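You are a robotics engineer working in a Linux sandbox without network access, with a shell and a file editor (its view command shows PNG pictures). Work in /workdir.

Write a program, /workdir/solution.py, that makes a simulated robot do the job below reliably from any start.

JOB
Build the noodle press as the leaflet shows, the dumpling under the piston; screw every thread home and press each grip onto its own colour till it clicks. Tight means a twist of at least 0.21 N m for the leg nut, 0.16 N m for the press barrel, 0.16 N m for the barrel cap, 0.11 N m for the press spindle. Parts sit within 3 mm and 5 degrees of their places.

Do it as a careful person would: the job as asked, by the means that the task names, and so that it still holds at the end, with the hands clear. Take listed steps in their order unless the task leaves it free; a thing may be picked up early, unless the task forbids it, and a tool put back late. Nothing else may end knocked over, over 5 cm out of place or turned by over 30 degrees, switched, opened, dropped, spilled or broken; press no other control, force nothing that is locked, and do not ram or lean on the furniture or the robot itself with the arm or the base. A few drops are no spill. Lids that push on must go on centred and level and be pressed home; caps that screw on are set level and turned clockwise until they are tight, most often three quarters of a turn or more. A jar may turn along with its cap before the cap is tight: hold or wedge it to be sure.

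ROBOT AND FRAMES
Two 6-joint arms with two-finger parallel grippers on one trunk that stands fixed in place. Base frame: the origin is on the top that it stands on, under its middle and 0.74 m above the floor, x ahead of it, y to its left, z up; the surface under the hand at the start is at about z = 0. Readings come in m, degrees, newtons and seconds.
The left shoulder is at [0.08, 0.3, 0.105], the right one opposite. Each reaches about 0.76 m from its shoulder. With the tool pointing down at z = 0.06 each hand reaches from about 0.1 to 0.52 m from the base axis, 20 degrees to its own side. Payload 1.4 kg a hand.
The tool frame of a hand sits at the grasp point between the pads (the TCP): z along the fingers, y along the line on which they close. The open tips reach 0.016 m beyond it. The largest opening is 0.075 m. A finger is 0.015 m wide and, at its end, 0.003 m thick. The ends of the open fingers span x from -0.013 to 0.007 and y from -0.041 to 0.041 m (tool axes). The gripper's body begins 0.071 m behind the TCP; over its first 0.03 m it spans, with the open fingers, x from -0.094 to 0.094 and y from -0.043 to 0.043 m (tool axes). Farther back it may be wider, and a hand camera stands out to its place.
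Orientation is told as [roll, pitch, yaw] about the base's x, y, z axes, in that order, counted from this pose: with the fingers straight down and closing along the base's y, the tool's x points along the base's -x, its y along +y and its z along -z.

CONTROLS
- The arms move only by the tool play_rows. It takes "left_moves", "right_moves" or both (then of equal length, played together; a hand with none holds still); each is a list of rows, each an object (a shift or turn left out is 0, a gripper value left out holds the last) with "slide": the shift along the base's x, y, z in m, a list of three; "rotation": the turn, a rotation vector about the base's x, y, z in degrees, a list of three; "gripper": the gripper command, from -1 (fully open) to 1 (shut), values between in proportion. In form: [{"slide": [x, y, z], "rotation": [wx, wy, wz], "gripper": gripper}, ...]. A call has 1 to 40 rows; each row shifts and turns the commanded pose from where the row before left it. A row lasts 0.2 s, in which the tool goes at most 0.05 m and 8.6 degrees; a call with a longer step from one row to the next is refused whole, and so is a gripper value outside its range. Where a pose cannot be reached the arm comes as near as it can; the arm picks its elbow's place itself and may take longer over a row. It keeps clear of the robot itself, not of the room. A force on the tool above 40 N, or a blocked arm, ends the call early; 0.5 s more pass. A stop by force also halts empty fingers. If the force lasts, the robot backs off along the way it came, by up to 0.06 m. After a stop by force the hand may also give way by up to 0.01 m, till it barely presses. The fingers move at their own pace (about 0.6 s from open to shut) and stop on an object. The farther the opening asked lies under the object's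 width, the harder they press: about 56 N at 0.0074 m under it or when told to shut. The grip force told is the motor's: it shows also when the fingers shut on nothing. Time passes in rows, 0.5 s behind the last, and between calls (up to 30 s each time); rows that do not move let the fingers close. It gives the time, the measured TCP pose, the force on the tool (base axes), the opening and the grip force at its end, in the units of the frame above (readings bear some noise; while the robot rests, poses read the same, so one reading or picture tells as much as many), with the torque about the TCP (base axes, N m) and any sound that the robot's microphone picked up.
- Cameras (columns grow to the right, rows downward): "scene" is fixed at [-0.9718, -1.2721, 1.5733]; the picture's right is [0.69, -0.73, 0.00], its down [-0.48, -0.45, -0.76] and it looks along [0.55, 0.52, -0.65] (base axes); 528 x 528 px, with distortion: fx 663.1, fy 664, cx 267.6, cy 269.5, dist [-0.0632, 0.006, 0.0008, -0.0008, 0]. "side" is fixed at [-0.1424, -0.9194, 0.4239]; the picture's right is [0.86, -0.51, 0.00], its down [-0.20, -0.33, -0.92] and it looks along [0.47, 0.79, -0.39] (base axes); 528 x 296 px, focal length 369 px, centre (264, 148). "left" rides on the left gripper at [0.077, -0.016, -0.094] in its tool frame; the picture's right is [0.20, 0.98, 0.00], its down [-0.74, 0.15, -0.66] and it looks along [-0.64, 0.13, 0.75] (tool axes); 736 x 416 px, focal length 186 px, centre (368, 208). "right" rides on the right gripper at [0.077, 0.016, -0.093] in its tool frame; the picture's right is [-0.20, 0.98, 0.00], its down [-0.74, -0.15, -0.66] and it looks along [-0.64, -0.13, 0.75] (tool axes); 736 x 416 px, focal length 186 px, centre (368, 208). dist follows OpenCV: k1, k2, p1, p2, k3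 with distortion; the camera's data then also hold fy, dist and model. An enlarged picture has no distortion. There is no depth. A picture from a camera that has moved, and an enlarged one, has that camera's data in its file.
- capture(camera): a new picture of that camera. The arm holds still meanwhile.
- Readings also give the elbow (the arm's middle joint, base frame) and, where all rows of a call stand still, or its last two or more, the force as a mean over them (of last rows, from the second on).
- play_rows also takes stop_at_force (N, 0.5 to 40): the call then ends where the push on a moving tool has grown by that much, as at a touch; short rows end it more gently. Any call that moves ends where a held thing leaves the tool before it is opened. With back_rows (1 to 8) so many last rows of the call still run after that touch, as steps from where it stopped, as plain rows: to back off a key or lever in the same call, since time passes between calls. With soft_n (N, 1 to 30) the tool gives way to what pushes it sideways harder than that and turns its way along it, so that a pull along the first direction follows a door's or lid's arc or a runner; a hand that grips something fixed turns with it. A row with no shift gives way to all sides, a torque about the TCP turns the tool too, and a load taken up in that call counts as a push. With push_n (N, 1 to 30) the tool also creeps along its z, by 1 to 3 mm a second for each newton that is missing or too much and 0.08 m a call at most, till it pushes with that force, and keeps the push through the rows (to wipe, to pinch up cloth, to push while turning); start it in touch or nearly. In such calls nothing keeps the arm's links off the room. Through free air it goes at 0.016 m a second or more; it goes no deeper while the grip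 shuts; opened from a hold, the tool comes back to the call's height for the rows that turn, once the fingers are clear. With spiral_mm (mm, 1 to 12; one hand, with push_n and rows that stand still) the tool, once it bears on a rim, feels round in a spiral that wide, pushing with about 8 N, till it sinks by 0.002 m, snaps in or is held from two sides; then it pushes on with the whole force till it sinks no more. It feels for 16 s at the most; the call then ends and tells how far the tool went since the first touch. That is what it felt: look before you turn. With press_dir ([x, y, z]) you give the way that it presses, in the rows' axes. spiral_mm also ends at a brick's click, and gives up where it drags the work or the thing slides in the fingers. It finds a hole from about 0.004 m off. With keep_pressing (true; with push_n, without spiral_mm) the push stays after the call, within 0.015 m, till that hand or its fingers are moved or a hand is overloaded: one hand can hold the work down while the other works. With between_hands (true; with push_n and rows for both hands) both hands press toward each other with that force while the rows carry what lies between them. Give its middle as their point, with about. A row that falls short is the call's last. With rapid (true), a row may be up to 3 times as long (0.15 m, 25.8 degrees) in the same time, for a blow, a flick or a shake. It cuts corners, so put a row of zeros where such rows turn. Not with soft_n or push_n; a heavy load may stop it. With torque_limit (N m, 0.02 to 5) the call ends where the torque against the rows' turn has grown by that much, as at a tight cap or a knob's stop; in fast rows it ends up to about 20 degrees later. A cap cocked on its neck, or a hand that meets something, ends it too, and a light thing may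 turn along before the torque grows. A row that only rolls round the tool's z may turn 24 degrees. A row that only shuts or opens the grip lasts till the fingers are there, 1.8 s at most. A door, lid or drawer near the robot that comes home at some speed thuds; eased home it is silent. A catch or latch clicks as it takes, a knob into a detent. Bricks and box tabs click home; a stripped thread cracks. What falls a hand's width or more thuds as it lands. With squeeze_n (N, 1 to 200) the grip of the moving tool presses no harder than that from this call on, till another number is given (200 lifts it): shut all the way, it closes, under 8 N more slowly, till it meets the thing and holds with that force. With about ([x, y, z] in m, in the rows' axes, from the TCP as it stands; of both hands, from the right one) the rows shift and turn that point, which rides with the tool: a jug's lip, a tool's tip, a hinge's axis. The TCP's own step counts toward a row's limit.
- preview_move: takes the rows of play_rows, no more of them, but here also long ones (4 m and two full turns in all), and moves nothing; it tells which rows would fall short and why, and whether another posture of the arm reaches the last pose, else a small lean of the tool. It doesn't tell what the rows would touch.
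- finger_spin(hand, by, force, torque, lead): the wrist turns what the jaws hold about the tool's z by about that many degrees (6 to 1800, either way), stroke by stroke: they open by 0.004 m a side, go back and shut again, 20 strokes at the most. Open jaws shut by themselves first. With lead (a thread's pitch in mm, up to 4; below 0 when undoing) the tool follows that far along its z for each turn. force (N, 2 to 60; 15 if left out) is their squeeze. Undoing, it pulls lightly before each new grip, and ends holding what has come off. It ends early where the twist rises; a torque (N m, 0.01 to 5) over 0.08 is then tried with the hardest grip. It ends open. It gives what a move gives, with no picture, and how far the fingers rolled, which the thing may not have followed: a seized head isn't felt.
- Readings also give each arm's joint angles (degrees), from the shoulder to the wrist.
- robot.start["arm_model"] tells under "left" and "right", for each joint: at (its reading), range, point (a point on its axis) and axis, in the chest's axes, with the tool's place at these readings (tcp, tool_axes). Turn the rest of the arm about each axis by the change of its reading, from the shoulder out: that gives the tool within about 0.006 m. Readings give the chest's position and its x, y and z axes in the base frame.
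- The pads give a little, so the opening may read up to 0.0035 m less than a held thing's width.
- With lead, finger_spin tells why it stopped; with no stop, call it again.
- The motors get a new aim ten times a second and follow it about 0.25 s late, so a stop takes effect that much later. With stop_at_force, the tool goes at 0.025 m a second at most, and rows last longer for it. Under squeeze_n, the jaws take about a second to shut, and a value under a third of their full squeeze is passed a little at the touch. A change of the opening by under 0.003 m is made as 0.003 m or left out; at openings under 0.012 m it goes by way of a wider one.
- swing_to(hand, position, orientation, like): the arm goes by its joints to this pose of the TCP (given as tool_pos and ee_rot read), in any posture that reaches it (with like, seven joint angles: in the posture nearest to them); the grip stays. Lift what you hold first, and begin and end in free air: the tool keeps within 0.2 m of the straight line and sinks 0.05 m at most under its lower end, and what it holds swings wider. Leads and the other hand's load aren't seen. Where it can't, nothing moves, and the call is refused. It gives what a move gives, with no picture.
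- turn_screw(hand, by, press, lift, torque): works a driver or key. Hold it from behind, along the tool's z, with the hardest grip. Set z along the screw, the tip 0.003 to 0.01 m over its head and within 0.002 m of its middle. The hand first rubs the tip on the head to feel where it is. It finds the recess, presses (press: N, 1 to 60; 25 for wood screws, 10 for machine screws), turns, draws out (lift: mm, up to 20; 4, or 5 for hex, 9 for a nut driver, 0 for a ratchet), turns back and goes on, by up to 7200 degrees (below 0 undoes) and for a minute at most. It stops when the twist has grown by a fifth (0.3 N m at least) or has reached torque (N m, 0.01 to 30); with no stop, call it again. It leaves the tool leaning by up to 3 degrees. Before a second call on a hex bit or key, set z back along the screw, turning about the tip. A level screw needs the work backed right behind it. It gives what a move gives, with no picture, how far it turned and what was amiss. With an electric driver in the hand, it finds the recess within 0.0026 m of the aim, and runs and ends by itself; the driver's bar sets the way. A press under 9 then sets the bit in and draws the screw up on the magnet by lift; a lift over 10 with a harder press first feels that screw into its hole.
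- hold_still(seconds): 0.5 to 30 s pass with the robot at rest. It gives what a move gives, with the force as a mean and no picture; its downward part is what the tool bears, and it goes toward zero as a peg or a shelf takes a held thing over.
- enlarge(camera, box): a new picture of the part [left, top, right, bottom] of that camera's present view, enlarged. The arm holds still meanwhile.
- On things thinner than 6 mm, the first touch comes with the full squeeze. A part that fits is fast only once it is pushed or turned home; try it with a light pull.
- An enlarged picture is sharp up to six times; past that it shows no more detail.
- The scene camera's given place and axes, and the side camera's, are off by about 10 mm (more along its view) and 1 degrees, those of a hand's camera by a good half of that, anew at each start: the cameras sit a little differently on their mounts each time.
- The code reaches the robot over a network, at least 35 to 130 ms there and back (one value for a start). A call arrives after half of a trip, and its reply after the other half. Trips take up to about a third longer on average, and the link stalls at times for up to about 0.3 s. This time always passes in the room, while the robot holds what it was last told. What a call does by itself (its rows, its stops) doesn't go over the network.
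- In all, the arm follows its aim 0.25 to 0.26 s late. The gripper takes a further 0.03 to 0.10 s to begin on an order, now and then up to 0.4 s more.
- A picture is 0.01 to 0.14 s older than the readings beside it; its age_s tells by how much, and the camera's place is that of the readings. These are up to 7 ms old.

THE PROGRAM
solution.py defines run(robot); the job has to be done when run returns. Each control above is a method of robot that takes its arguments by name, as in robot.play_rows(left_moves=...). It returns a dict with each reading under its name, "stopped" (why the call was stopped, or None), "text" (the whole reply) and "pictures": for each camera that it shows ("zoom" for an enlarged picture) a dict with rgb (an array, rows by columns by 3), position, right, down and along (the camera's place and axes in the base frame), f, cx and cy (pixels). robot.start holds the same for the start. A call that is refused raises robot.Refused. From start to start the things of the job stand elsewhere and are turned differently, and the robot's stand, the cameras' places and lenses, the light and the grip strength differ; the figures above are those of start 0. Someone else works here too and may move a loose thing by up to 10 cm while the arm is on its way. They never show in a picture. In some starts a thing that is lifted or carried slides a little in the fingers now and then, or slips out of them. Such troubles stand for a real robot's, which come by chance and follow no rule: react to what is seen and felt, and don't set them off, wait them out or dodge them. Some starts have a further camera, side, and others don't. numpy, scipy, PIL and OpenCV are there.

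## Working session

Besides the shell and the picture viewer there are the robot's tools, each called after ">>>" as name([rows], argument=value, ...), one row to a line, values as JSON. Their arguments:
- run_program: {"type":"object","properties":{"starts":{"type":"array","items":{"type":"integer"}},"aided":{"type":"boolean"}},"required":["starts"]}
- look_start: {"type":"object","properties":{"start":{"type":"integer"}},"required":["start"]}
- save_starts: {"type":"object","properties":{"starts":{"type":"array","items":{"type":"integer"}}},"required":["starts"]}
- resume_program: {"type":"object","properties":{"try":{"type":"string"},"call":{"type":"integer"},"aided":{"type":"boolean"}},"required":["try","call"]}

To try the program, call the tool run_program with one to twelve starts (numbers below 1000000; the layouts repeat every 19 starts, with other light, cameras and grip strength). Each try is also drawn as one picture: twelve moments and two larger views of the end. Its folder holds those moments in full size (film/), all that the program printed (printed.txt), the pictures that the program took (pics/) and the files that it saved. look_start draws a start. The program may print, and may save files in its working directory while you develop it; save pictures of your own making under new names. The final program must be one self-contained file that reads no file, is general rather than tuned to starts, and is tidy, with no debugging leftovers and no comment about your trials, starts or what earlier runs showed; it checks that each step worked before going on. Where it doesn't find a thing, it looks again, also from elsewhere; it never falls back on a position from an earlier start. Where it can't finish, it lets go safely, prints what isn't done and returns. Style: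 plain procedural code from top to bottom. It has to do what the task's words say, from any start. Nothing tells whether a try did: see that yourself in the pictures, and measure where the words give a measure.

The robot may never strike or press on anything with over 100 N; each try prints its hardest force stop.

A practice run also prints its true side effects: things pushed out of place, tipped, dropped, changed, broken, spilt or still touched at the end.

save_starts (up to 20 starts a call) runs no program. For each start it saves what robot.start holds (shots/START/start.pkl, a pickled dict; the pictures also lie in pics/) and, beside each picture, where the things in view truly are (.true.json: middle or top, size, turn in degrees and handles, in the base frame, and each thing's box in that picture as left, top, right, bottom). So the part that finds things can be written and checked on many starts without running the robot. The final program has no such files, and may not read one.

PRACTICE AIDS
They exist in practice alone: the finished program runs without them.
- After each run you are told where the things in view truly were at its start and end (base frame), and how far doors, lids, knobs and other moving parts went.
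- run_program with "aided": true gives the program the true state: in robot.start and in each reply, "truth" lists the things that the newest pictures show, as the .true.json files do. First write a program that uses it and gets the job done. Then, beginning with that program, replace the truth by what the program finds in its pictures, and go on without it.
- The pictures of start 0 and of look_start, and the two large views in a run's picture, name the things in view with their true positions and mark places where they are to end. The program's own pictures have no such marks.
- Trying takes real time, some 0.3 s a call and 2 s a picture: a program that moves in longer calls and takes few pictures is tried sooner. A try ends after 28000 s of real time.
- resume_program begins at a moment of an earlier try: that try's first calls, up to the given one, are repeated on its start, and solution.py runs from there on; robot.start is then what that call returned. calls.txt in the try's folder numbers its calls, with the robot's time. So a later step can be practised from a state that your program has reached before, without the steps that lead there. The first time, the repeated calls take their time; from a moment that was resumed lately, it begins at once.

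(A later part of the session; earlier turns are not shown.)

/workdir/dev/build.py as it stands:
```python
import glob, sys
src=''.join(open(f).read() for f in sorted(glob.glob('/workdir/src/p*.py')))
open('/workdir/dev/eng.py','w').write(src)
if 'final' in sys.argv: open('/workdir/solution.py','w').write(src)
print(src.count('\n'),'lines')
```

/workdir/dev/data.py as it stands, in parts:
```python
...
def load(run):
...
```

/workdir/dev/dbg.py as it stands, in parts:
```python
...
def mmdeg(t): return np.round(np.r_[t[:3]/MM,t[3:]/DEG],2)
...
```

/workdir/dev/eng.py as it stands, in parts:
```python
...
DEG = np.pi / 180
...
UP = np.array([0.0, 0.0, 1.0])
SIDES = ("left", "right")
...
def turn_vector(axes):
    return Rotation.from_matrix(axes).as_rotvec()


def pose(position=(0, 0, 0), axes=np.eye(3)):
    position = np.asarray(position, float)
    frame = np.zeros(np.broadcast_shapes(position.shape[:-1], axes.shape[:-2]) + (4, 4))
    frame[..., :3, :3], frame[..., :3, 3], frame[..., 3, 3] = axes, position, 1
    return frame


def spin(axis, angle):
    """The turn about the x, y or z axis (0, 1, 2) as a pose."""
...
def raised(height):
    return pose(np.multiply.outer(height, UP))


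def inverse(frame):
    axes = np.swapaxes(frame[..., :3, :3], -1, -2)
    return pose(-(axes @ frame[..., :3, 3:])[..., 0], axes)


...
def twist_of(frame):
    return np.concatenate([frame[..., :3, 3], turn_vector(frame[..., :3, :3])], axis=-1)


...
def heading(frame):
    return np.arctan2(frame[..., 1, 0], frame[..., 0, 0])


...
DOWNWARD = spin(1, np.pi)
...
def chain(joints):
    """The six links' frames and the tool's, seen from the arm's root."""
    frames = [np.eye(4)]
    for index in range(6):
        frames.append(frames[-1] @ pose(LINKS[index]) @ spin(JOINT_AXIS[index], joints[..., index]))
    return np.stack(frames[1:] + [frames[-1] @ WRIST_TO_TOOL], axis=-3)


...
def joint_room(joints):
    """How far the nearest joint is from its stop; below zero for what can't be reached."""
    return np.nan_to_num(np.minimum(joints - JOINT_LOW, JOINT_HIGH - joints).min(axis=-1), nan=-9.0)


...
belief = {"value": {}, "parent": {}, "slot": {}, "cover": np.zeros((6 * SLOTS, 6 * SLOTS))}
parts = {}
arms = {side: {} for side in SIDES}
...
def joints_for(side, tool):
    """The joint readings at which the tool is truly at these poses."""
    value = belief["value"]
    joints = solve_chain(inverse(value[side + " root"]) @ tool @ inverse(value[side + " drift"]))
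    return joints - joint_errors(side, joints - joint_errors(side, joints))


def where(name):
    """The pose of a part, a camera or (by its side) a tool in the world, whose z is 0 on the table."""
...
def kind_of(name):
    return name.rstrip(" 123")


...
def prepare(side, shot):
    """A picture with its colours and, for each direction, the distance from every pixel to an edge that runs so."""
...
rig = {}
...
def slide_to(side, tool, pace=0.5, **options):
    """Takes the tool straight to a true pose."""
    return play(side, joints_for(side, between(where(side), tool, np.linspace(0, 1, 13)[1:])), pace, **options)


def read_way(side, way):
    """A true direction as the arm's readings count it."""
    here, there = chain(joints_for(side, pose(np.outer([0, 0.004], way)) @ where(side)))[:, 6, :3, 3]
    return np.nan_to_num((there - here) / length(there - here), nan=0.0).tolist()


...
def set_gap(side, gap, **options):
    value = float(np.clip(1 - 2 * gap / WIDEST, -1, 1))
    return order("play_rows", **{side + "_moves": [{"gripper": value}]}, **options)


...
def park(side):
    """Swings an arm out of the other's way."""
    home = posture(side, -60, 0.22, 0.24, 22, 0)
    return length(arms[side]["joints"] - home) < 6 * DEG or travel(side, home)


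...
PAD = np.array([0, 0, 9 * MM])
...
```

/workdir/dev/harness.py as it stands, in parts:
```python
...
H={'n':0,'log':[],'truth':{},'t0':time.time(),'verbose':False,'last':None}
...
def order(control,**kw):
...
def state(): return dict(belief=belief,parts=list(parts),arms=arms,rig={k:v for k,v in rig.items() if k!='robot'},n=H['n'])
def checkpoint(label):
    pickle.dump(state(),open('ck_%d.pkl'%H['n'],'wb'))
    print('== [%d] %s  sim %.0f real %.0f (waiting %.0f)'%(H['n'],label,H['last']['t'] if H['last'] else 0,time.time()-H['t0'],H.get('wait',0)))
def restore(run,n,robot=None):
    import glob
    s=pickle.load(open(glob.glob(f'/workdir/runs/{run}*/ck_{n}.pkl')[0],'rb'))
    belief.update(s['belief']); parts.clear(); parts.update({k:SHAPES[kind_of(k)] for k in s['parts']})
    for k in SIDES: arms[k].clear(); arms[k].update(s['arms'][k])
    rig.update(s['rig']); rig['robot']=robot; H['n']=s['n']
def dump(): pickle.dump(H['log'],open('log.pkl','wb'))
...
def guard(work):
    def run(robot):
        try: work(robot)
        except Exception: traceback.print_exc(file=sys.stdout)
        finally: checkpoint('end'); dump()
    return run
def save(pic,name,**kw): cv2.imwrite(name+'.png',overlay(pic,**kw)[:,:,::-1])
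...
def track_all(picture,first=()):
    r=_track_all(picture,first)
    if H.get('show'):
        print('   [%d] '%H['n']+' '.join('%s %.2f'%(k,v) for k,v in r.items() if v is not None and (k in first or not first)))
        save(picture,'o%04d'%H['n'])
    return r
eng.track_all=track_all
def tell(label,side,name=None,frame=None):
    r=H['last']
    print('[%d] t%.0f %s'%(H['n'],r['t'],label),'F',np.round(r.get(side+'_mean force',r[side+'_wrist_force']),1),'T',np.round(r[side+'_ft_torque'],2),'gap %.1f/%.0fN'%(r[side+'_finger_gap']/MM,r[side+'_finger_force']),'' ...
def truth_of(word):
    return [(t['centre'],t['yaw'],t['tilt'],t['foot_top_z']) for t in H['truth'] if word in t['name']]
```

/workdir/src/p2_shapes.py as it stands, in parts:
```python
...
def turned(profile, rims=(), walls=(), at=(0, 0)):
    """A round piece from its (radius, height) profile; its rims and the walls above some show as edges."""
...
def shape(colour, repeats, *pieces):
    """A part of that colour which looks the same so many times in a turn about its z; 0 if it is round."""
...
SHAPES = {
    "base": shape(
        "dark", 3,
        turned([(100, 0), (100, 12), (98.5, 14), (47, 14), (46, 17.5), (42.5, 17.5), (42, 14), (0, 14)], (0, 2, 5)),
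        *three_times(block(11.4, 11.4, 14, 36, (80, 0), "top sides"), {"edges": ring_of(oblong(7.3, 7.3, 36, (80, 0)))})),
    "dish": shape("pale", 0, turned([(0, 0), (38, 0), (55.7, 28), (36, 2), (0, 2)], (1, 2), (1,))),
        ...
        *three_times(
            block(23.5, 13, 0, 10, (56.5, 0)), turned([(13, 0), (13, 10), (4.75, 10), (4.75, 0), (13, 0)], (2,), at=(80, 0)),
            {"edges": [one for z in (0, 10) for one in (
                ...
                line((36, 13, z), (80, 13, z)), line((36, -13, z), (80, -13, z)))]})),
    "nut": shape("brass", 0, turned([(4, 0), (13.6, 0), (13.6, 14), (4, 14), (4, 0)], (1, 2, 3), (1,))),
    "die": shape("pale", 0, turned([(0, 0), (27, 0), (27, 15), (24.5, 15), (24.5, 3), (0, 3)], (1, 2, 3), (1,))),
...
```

View /workdir/pics/a.png

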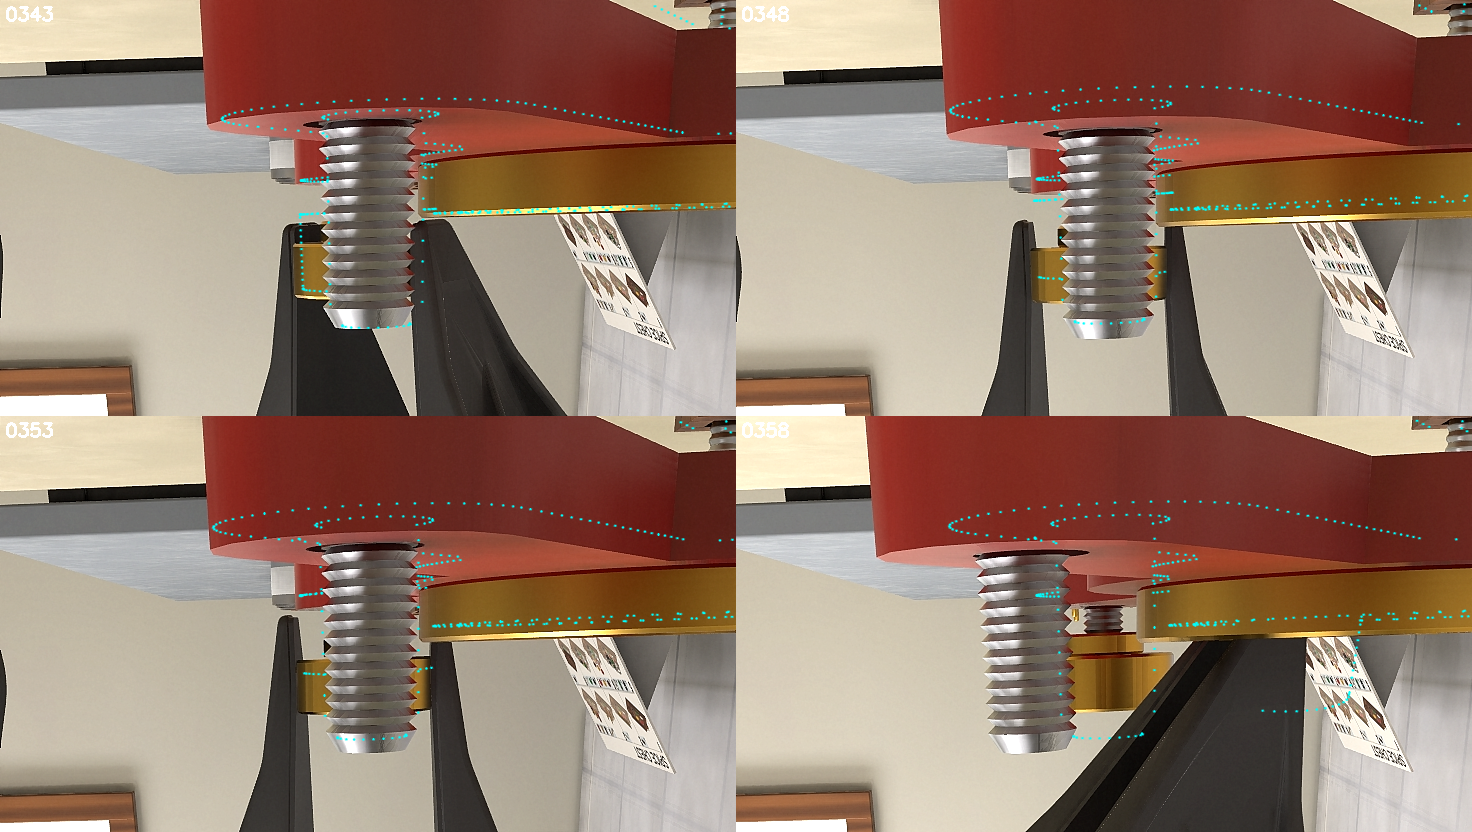

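```bash
cd /workdir
python - <<'E'
p='/workdir/src/p2_shapes.py'; s=open(p).read()
s=s.replace('''"nut": shape("brass", 0, turned([(4, 0), (13.6, 0), (13.6, 14), (4, 14), (4, 0)], (1, 2, 3), (1,))),''','''"nut": shape("brass", 0, turned([(4.2, 0), (9, 0), (9, 4), (13.8, 4), (13.8, 13.7), (4.2, 14), (4.2, 0)], (3, 4, 5), (3,))),''')
s=s.replace("(4.75, 10), (4.75, 0)","(5, 10), (5, 0)")
open(p,'w').write(s)
p='/workdir/dev/harness.py'; s=open(p).read()
s=s.replace('''        save(picture,'o%04d'%H['n'])
    return r''','''        save(picture,'o%04d'%H['n'])
        pickle.dump((state(),{'rgb':picture['rgb'],'f':picture['f'],'cx':picture['centre'][0]+.5,'cy':picture['centre'][1]+.5},picture['side']),open('s%04d.pkl'%H['n'],'wb'))
    return r''')
s+='''
def snapshot(path):
    s,shot,side=pickle.load(open(path,'rb'))
    belief.update(s['belief']); parts.clear(); parts.update({k:SHAPES[kind_of(k)] for k in s['parts']})
    for k in SIDES: arms[k].clear(); arms[k].update(s['arms'][k])
    rig.update(s['rig']); return prepare(side,shot)
'''
open(p,'w').write(s)
E
python dev/build.py; cat >> dev/steps.py <<'E'
def rows_of(tools,last):
    rows=[]
    for T in tools:
        rows.append({'slide':(T[:3,3]-last[:3,3]).tolist(),'rotation':(turn_vector(T[:3,:3]@last[:3,:3].T)/DEG).tolist()}); last=T
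    return rows
def about(side,S,grasp,a0,a1,step,rest=0,sink=0,**o):
    n=int(np.ceil(abs(a1-a0)/step)); a=np.linspace(a0,a1,n+1)[1:]
    tools=chain(joints_for(side,S@raised(-sink*np.linspace(0,1,n+1)[1:])@spin(2,a)@grasp))[:,6]
    rows=rows_of(tools,arms[side]['read'])+[{'slide':[0,0,0]}]*rest
    if o.get('push_n'): o['press_dir']=read_way(side,-UP)
    if step>8.4*DEG: o['rapid']=True
    return eng.order('play_rows',**{side+'_moves':rows},**o)['stopped']
def angle_now(side,S,grasp,near):
    h=heading(inverse(S)@where(side)@inverse(grasp)); return near+(h-near+np.pi)%(2*np.pi)-np.pi
def span(side,S,grasp,room=5*DEG):
    a=np.arange(-400,400,2)*DEG; q=joints_for(side,S@spin(2,a)@grasp); ok=joint_room(q)>room
    now=angle_now(side,S,grasp,0); k=np.argmin(abs(a-now)); ok[k-3:k+4]=True
    lo=k
    while lo>0 and ok[lo-1]: lo-=1
    hi=k
    while hi<len(a)-1 and ok[hi+1]: hi+=1
    return a[lo],now,a[hi]
E
cat > solution.py <<'E'
import sys; sys.path.insert(0,'/workdir/dev')
from steps import *
def work(robot):
    restore('023',353,robot); H['show']=0
    name='nut 1'; holder='leg 1'; side='right'
    set_gap(side,.040); slide_to(side,raised(.008)@where(side))
    park('left')
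    S=where(holder)@raised(.0804); grasp=raised(.0105)@DOWNWARD@pose(-PAD); h=.0052
    lo,now,hi=span(side,S@raised(h),grasp); print(lo/DEG,now/DEG,hi/DEG)
    for k in range(9):
        t=H['last']['t']
        about(side,S@raised(h),grasp,now,hi,20*DEG); m0=mmdeg(twist_of(inverse(S@raised(h)@spin(2,hi)@grasp)@where(side)))
        set_gap(side,.025); m1=mmdeg(twist_of(inverse(S@raised(h)@spin(2,hi)@grasp)@where(side)))
        st=about(side,S@raised(h),grasp,hi,lo,(20 if k<4 else 8)*DEG,sink=.0008,torque_limit=.15); h-=.0008
        now=angle_now(side,S,grasp,(lo+hi)/2)
        tell('turned %.0f in %.0f s'%((hi-now)/DEG,H['last']['t']-t),side); print('    ',m0.round(1),m1[:3].round(1),mmdeg(twist_of(inverse(S@raised(h)@spin(2,now)@grasp)@where(side))).round(1),truth_of('nut')[0][1:])
        if st: break
        set_gap(side,.039)
    checkpoint('snug')
run=guard(work)
E
```

```text
1590 lines
```

>>> resume_program(try="023_start0", call=353, aided=true)

```text
start 0: the program ran to its end; ended at 518 s after 30 calls; force stops 0; side effects: np nut0 is still touched; picture: runs/024_start0/film.png
truly, at the start (base frame, m): press base middle [0.271, -0.11, 0.018], turned -90.0 degrees; noodle dish middle [0.197, 0.315, 0.014], turned 89.0 degrees; press leg middle [0.377, -0.289, 0.054], turned -90.0 degrees; press leg middle [0.377, -0.339, 0.054], turned -90.0 degrees; press leg middle [0.377, -0.389, 0.054], turned -90.0 degrees; press top plate middle [0.161, 0.113, 0.009], turned -107.0 degrees; noodle die middle [0.176, -0.401, 0.008], turned -166.0 degrees; rice dumpling middle [0.484, 0.149, 0.02], turned 95.0 degrees; press piston middle [0.246, -0.279, 0.015], turned -157.0 degrees; leg nut middle [0.416, -0.161, 0.007], turned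 70.0 degrees; leg nut middle [0.004, -0.213, 0.007], turned 132.0 degrees; leg nut middle [0.032, -0.11, 0.007], turned -141.0 degrees; press barrel middle [0.343, 0.299, 0.039], turned 100.0 degrees; barrel cap middle [0.2, -0.536, 0.014], turned -172.0 degrees; press spindle middle [0.377, -0.449, 0.046], turned 0.0 degrees; red spindle grip middle [0.272, -0.39, 0.011], turned -85.0 degrees
truly, at the end (base frame, m): press base middle [0.271, -0.11, 0.018], turned -90.0 degrees; noodle dish middle [0.272, -0.111, 0.028], turned 84.0 degrees; press leg middle [0.231, -0.179, 0.062], turned -33.0 degrees; press leg middle [0.351, -0.109, 0.062], turned -90.0 degrees; press leg middle [0.23, -0.04, 0.062], turned -60.0 degrees; press top plate middle [0.291, -0.109, 0.093], turned -90.0 degrees; noodle die middle [0.176, -0.401, 0.008], turned -166.0 degrees; rice dumpling middle [0.484, 0.149, 0.02], turned 95.0 degrees; press piston middle [0.246, -0.279, 0.015], turned -157.0 degrees; leg nut middle [0.231, -0.179, 0.101], turned 118.0 degrees; leg nut middle [0.004, -0.213, 0.007], turned 132.0 degrees; leg nut middle [0.032, -0.11, 0.007], turned -141.0 degrees; press barrel middle [0.343, 0.299, 0.039], turned 100.0 degrees; barrel cap middle [0.2, -0.536, 0.014], turned -172.0 degrees; press spindle middle [0.378, -0.449, 0.046], turned -1.0 degrees; red spindle grip middle [0.272, -0.39, 0.011], turned -85.0 degrees
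-154.0 -147.60122884877686 96.0
[359] t456 turned 245 in 8 s F [1.1 1.2 0.6] T [ 0.01 -0.02  0.03] gap 25.8/4N 
     [ 2.   0.9 -0.6  0.4  0.1  2.3] [ 1.7  0.8 -0.4] [ 1.  -1.  -0.4 -0.6  0.5  0. ] (-22.0, 1, [0.098, 0.113])
[363] t465 turned 245 in 8 s F [1.9 0.7 0.6] T [ 0.05 -0.08  0.05] gap 27.4/16N 
     [ 1.1  2.2 -0.6  0.4 -0.3  4.6] [-0.   0.3 -0.1] [ 0.2 -0.4 -0.1 -0.4  0.   0. ] (91.0, 1, [0.097, 0.112])
[367] t474 turned 245 in 8 s F [2.  0.6 1.2] T [-0.01 -0.02  0.05] gap 25.7/8N 
     [ 0.5  1.4  0.1 -0.   0.1  4.4] [ 0.1 -0.5 -0.3] [ 1.1 -1.5 -0.3 -0.4  0.   0. ] (-157.0, 0, [0.097, 0.111])
[371] t483 turned 245 in 8 s F [1.  0.1 1.5] T [ 0.02 -0.04  0.05] gap 27.2/16N 
     [ 0.5  0.9 -0.1  0.2 -0.2  4.6] [ 0.  -0.1 -0.5] [ 0.5 -1.3 -0.2 -0.6  0.2  0. ] (-44.0, 0, [0.096, 0.11])
[375] t495 turned 248 in 12 s F [ 1.7  0.6 -0.9] T [ 0.02 -0.02  0.08] gap 25.8/5N 
     [ 0.8  0.1  0.6  0.4 -0.1  3.1] [ 0.6 -0.2  0.8] [-0.  -0.6 -0.3  0.   0.1 -0. ] (66.0, 1, [0.095, 0.11])
[379] t508 turned 247 in 12 s F [0.5 0.2 0.2] T [0.04 0.02 0.03] gap 27.2/14N 
     [ 0.1  0.7 -0.2  0.5 -0.1  4.9] [-0. -1.  0.] [ 0.8 -1.4 -0.2 -0.2 -0.6 -0. ] (-178.0, 0, [0.094, 0.108])
   [383] stopped in row 10 (right hand): the torque grew by the amount asked; the commanded pose is now the measured one
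[383] t518 turned 64 in 8 s F [0.5 2.7 1.2] T [-0.04 -0.1  -0.03] gap 26.2/11N 
     [ 1.2  1.9 -0.4  0.2  0.7  4.4] [ 1.1  0.1 -0.6] [ 1.2  0.6 -1.  -0.1  0.1  0. ] (118.0, 0, [0.094, 0.108])
== [383] snug  sim 518 real 166 (waiting 104)
== [383] end  sim 518 real 166 (waiting 104)
```

```bash
cd /workdir && wc -l src/*.py dev/*.py && ls runs
```

```text
   152 src/p1_arm.py
   219 src/p2_shapes.py
   163 src/p3_belief.py
   222 src/p4_sight.py
   171 src/p5_motion.py
   379 src/p6_finding.py
   196 src/p7_handling.py
    88 src/p8_fitting.py
    57 dev/ba.py
    46 dev/ba2.py
     5 dev/build.py
    18 dev/cal0.py
    29 dev/carve.py
    19 dev/data.py
    36 dev/dbg.py
  1590 dev/eng.py
    75 dev/harness.py
    45 dev/kerr.py
     5 dev/kerr2.py
    33 dev/kerr3.py
    80 dev/kin.py
    24 dev/kin0.py
    18 dev/lag.py
     4 dev/look1.py
    16 dev/look2.py
    22 dev/look3.py
    46 dev/models0.py
    53 dev/mv0.py
    32 dev/replay.py
    19 dev/sh.py
    62 dev/steps.py
    15 dev/t1.py
     5 dev/t2.py
    30 dev/t3.py
    19 dev/t4.py
     7 dev/t5.py
    16 dev/t6.py
    35 dev/t7.py
     9 dev/t8.py
    24 dev/t9.py
    73 dev/vis0.py
  4157 total
002_start0
003_start11
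004_start0
005_start0
006_start0
007_start0
008_start0
008_start1
008_start8
009_start1
009_start8
010_start0
010_start1
010_start8
011_start0
012_start0
013_start0
014_start0
015_start0
016_start0
017_start0
018_start0
019_start0
020_start0
021_start0
022_start0
023_start0
024_start0
```

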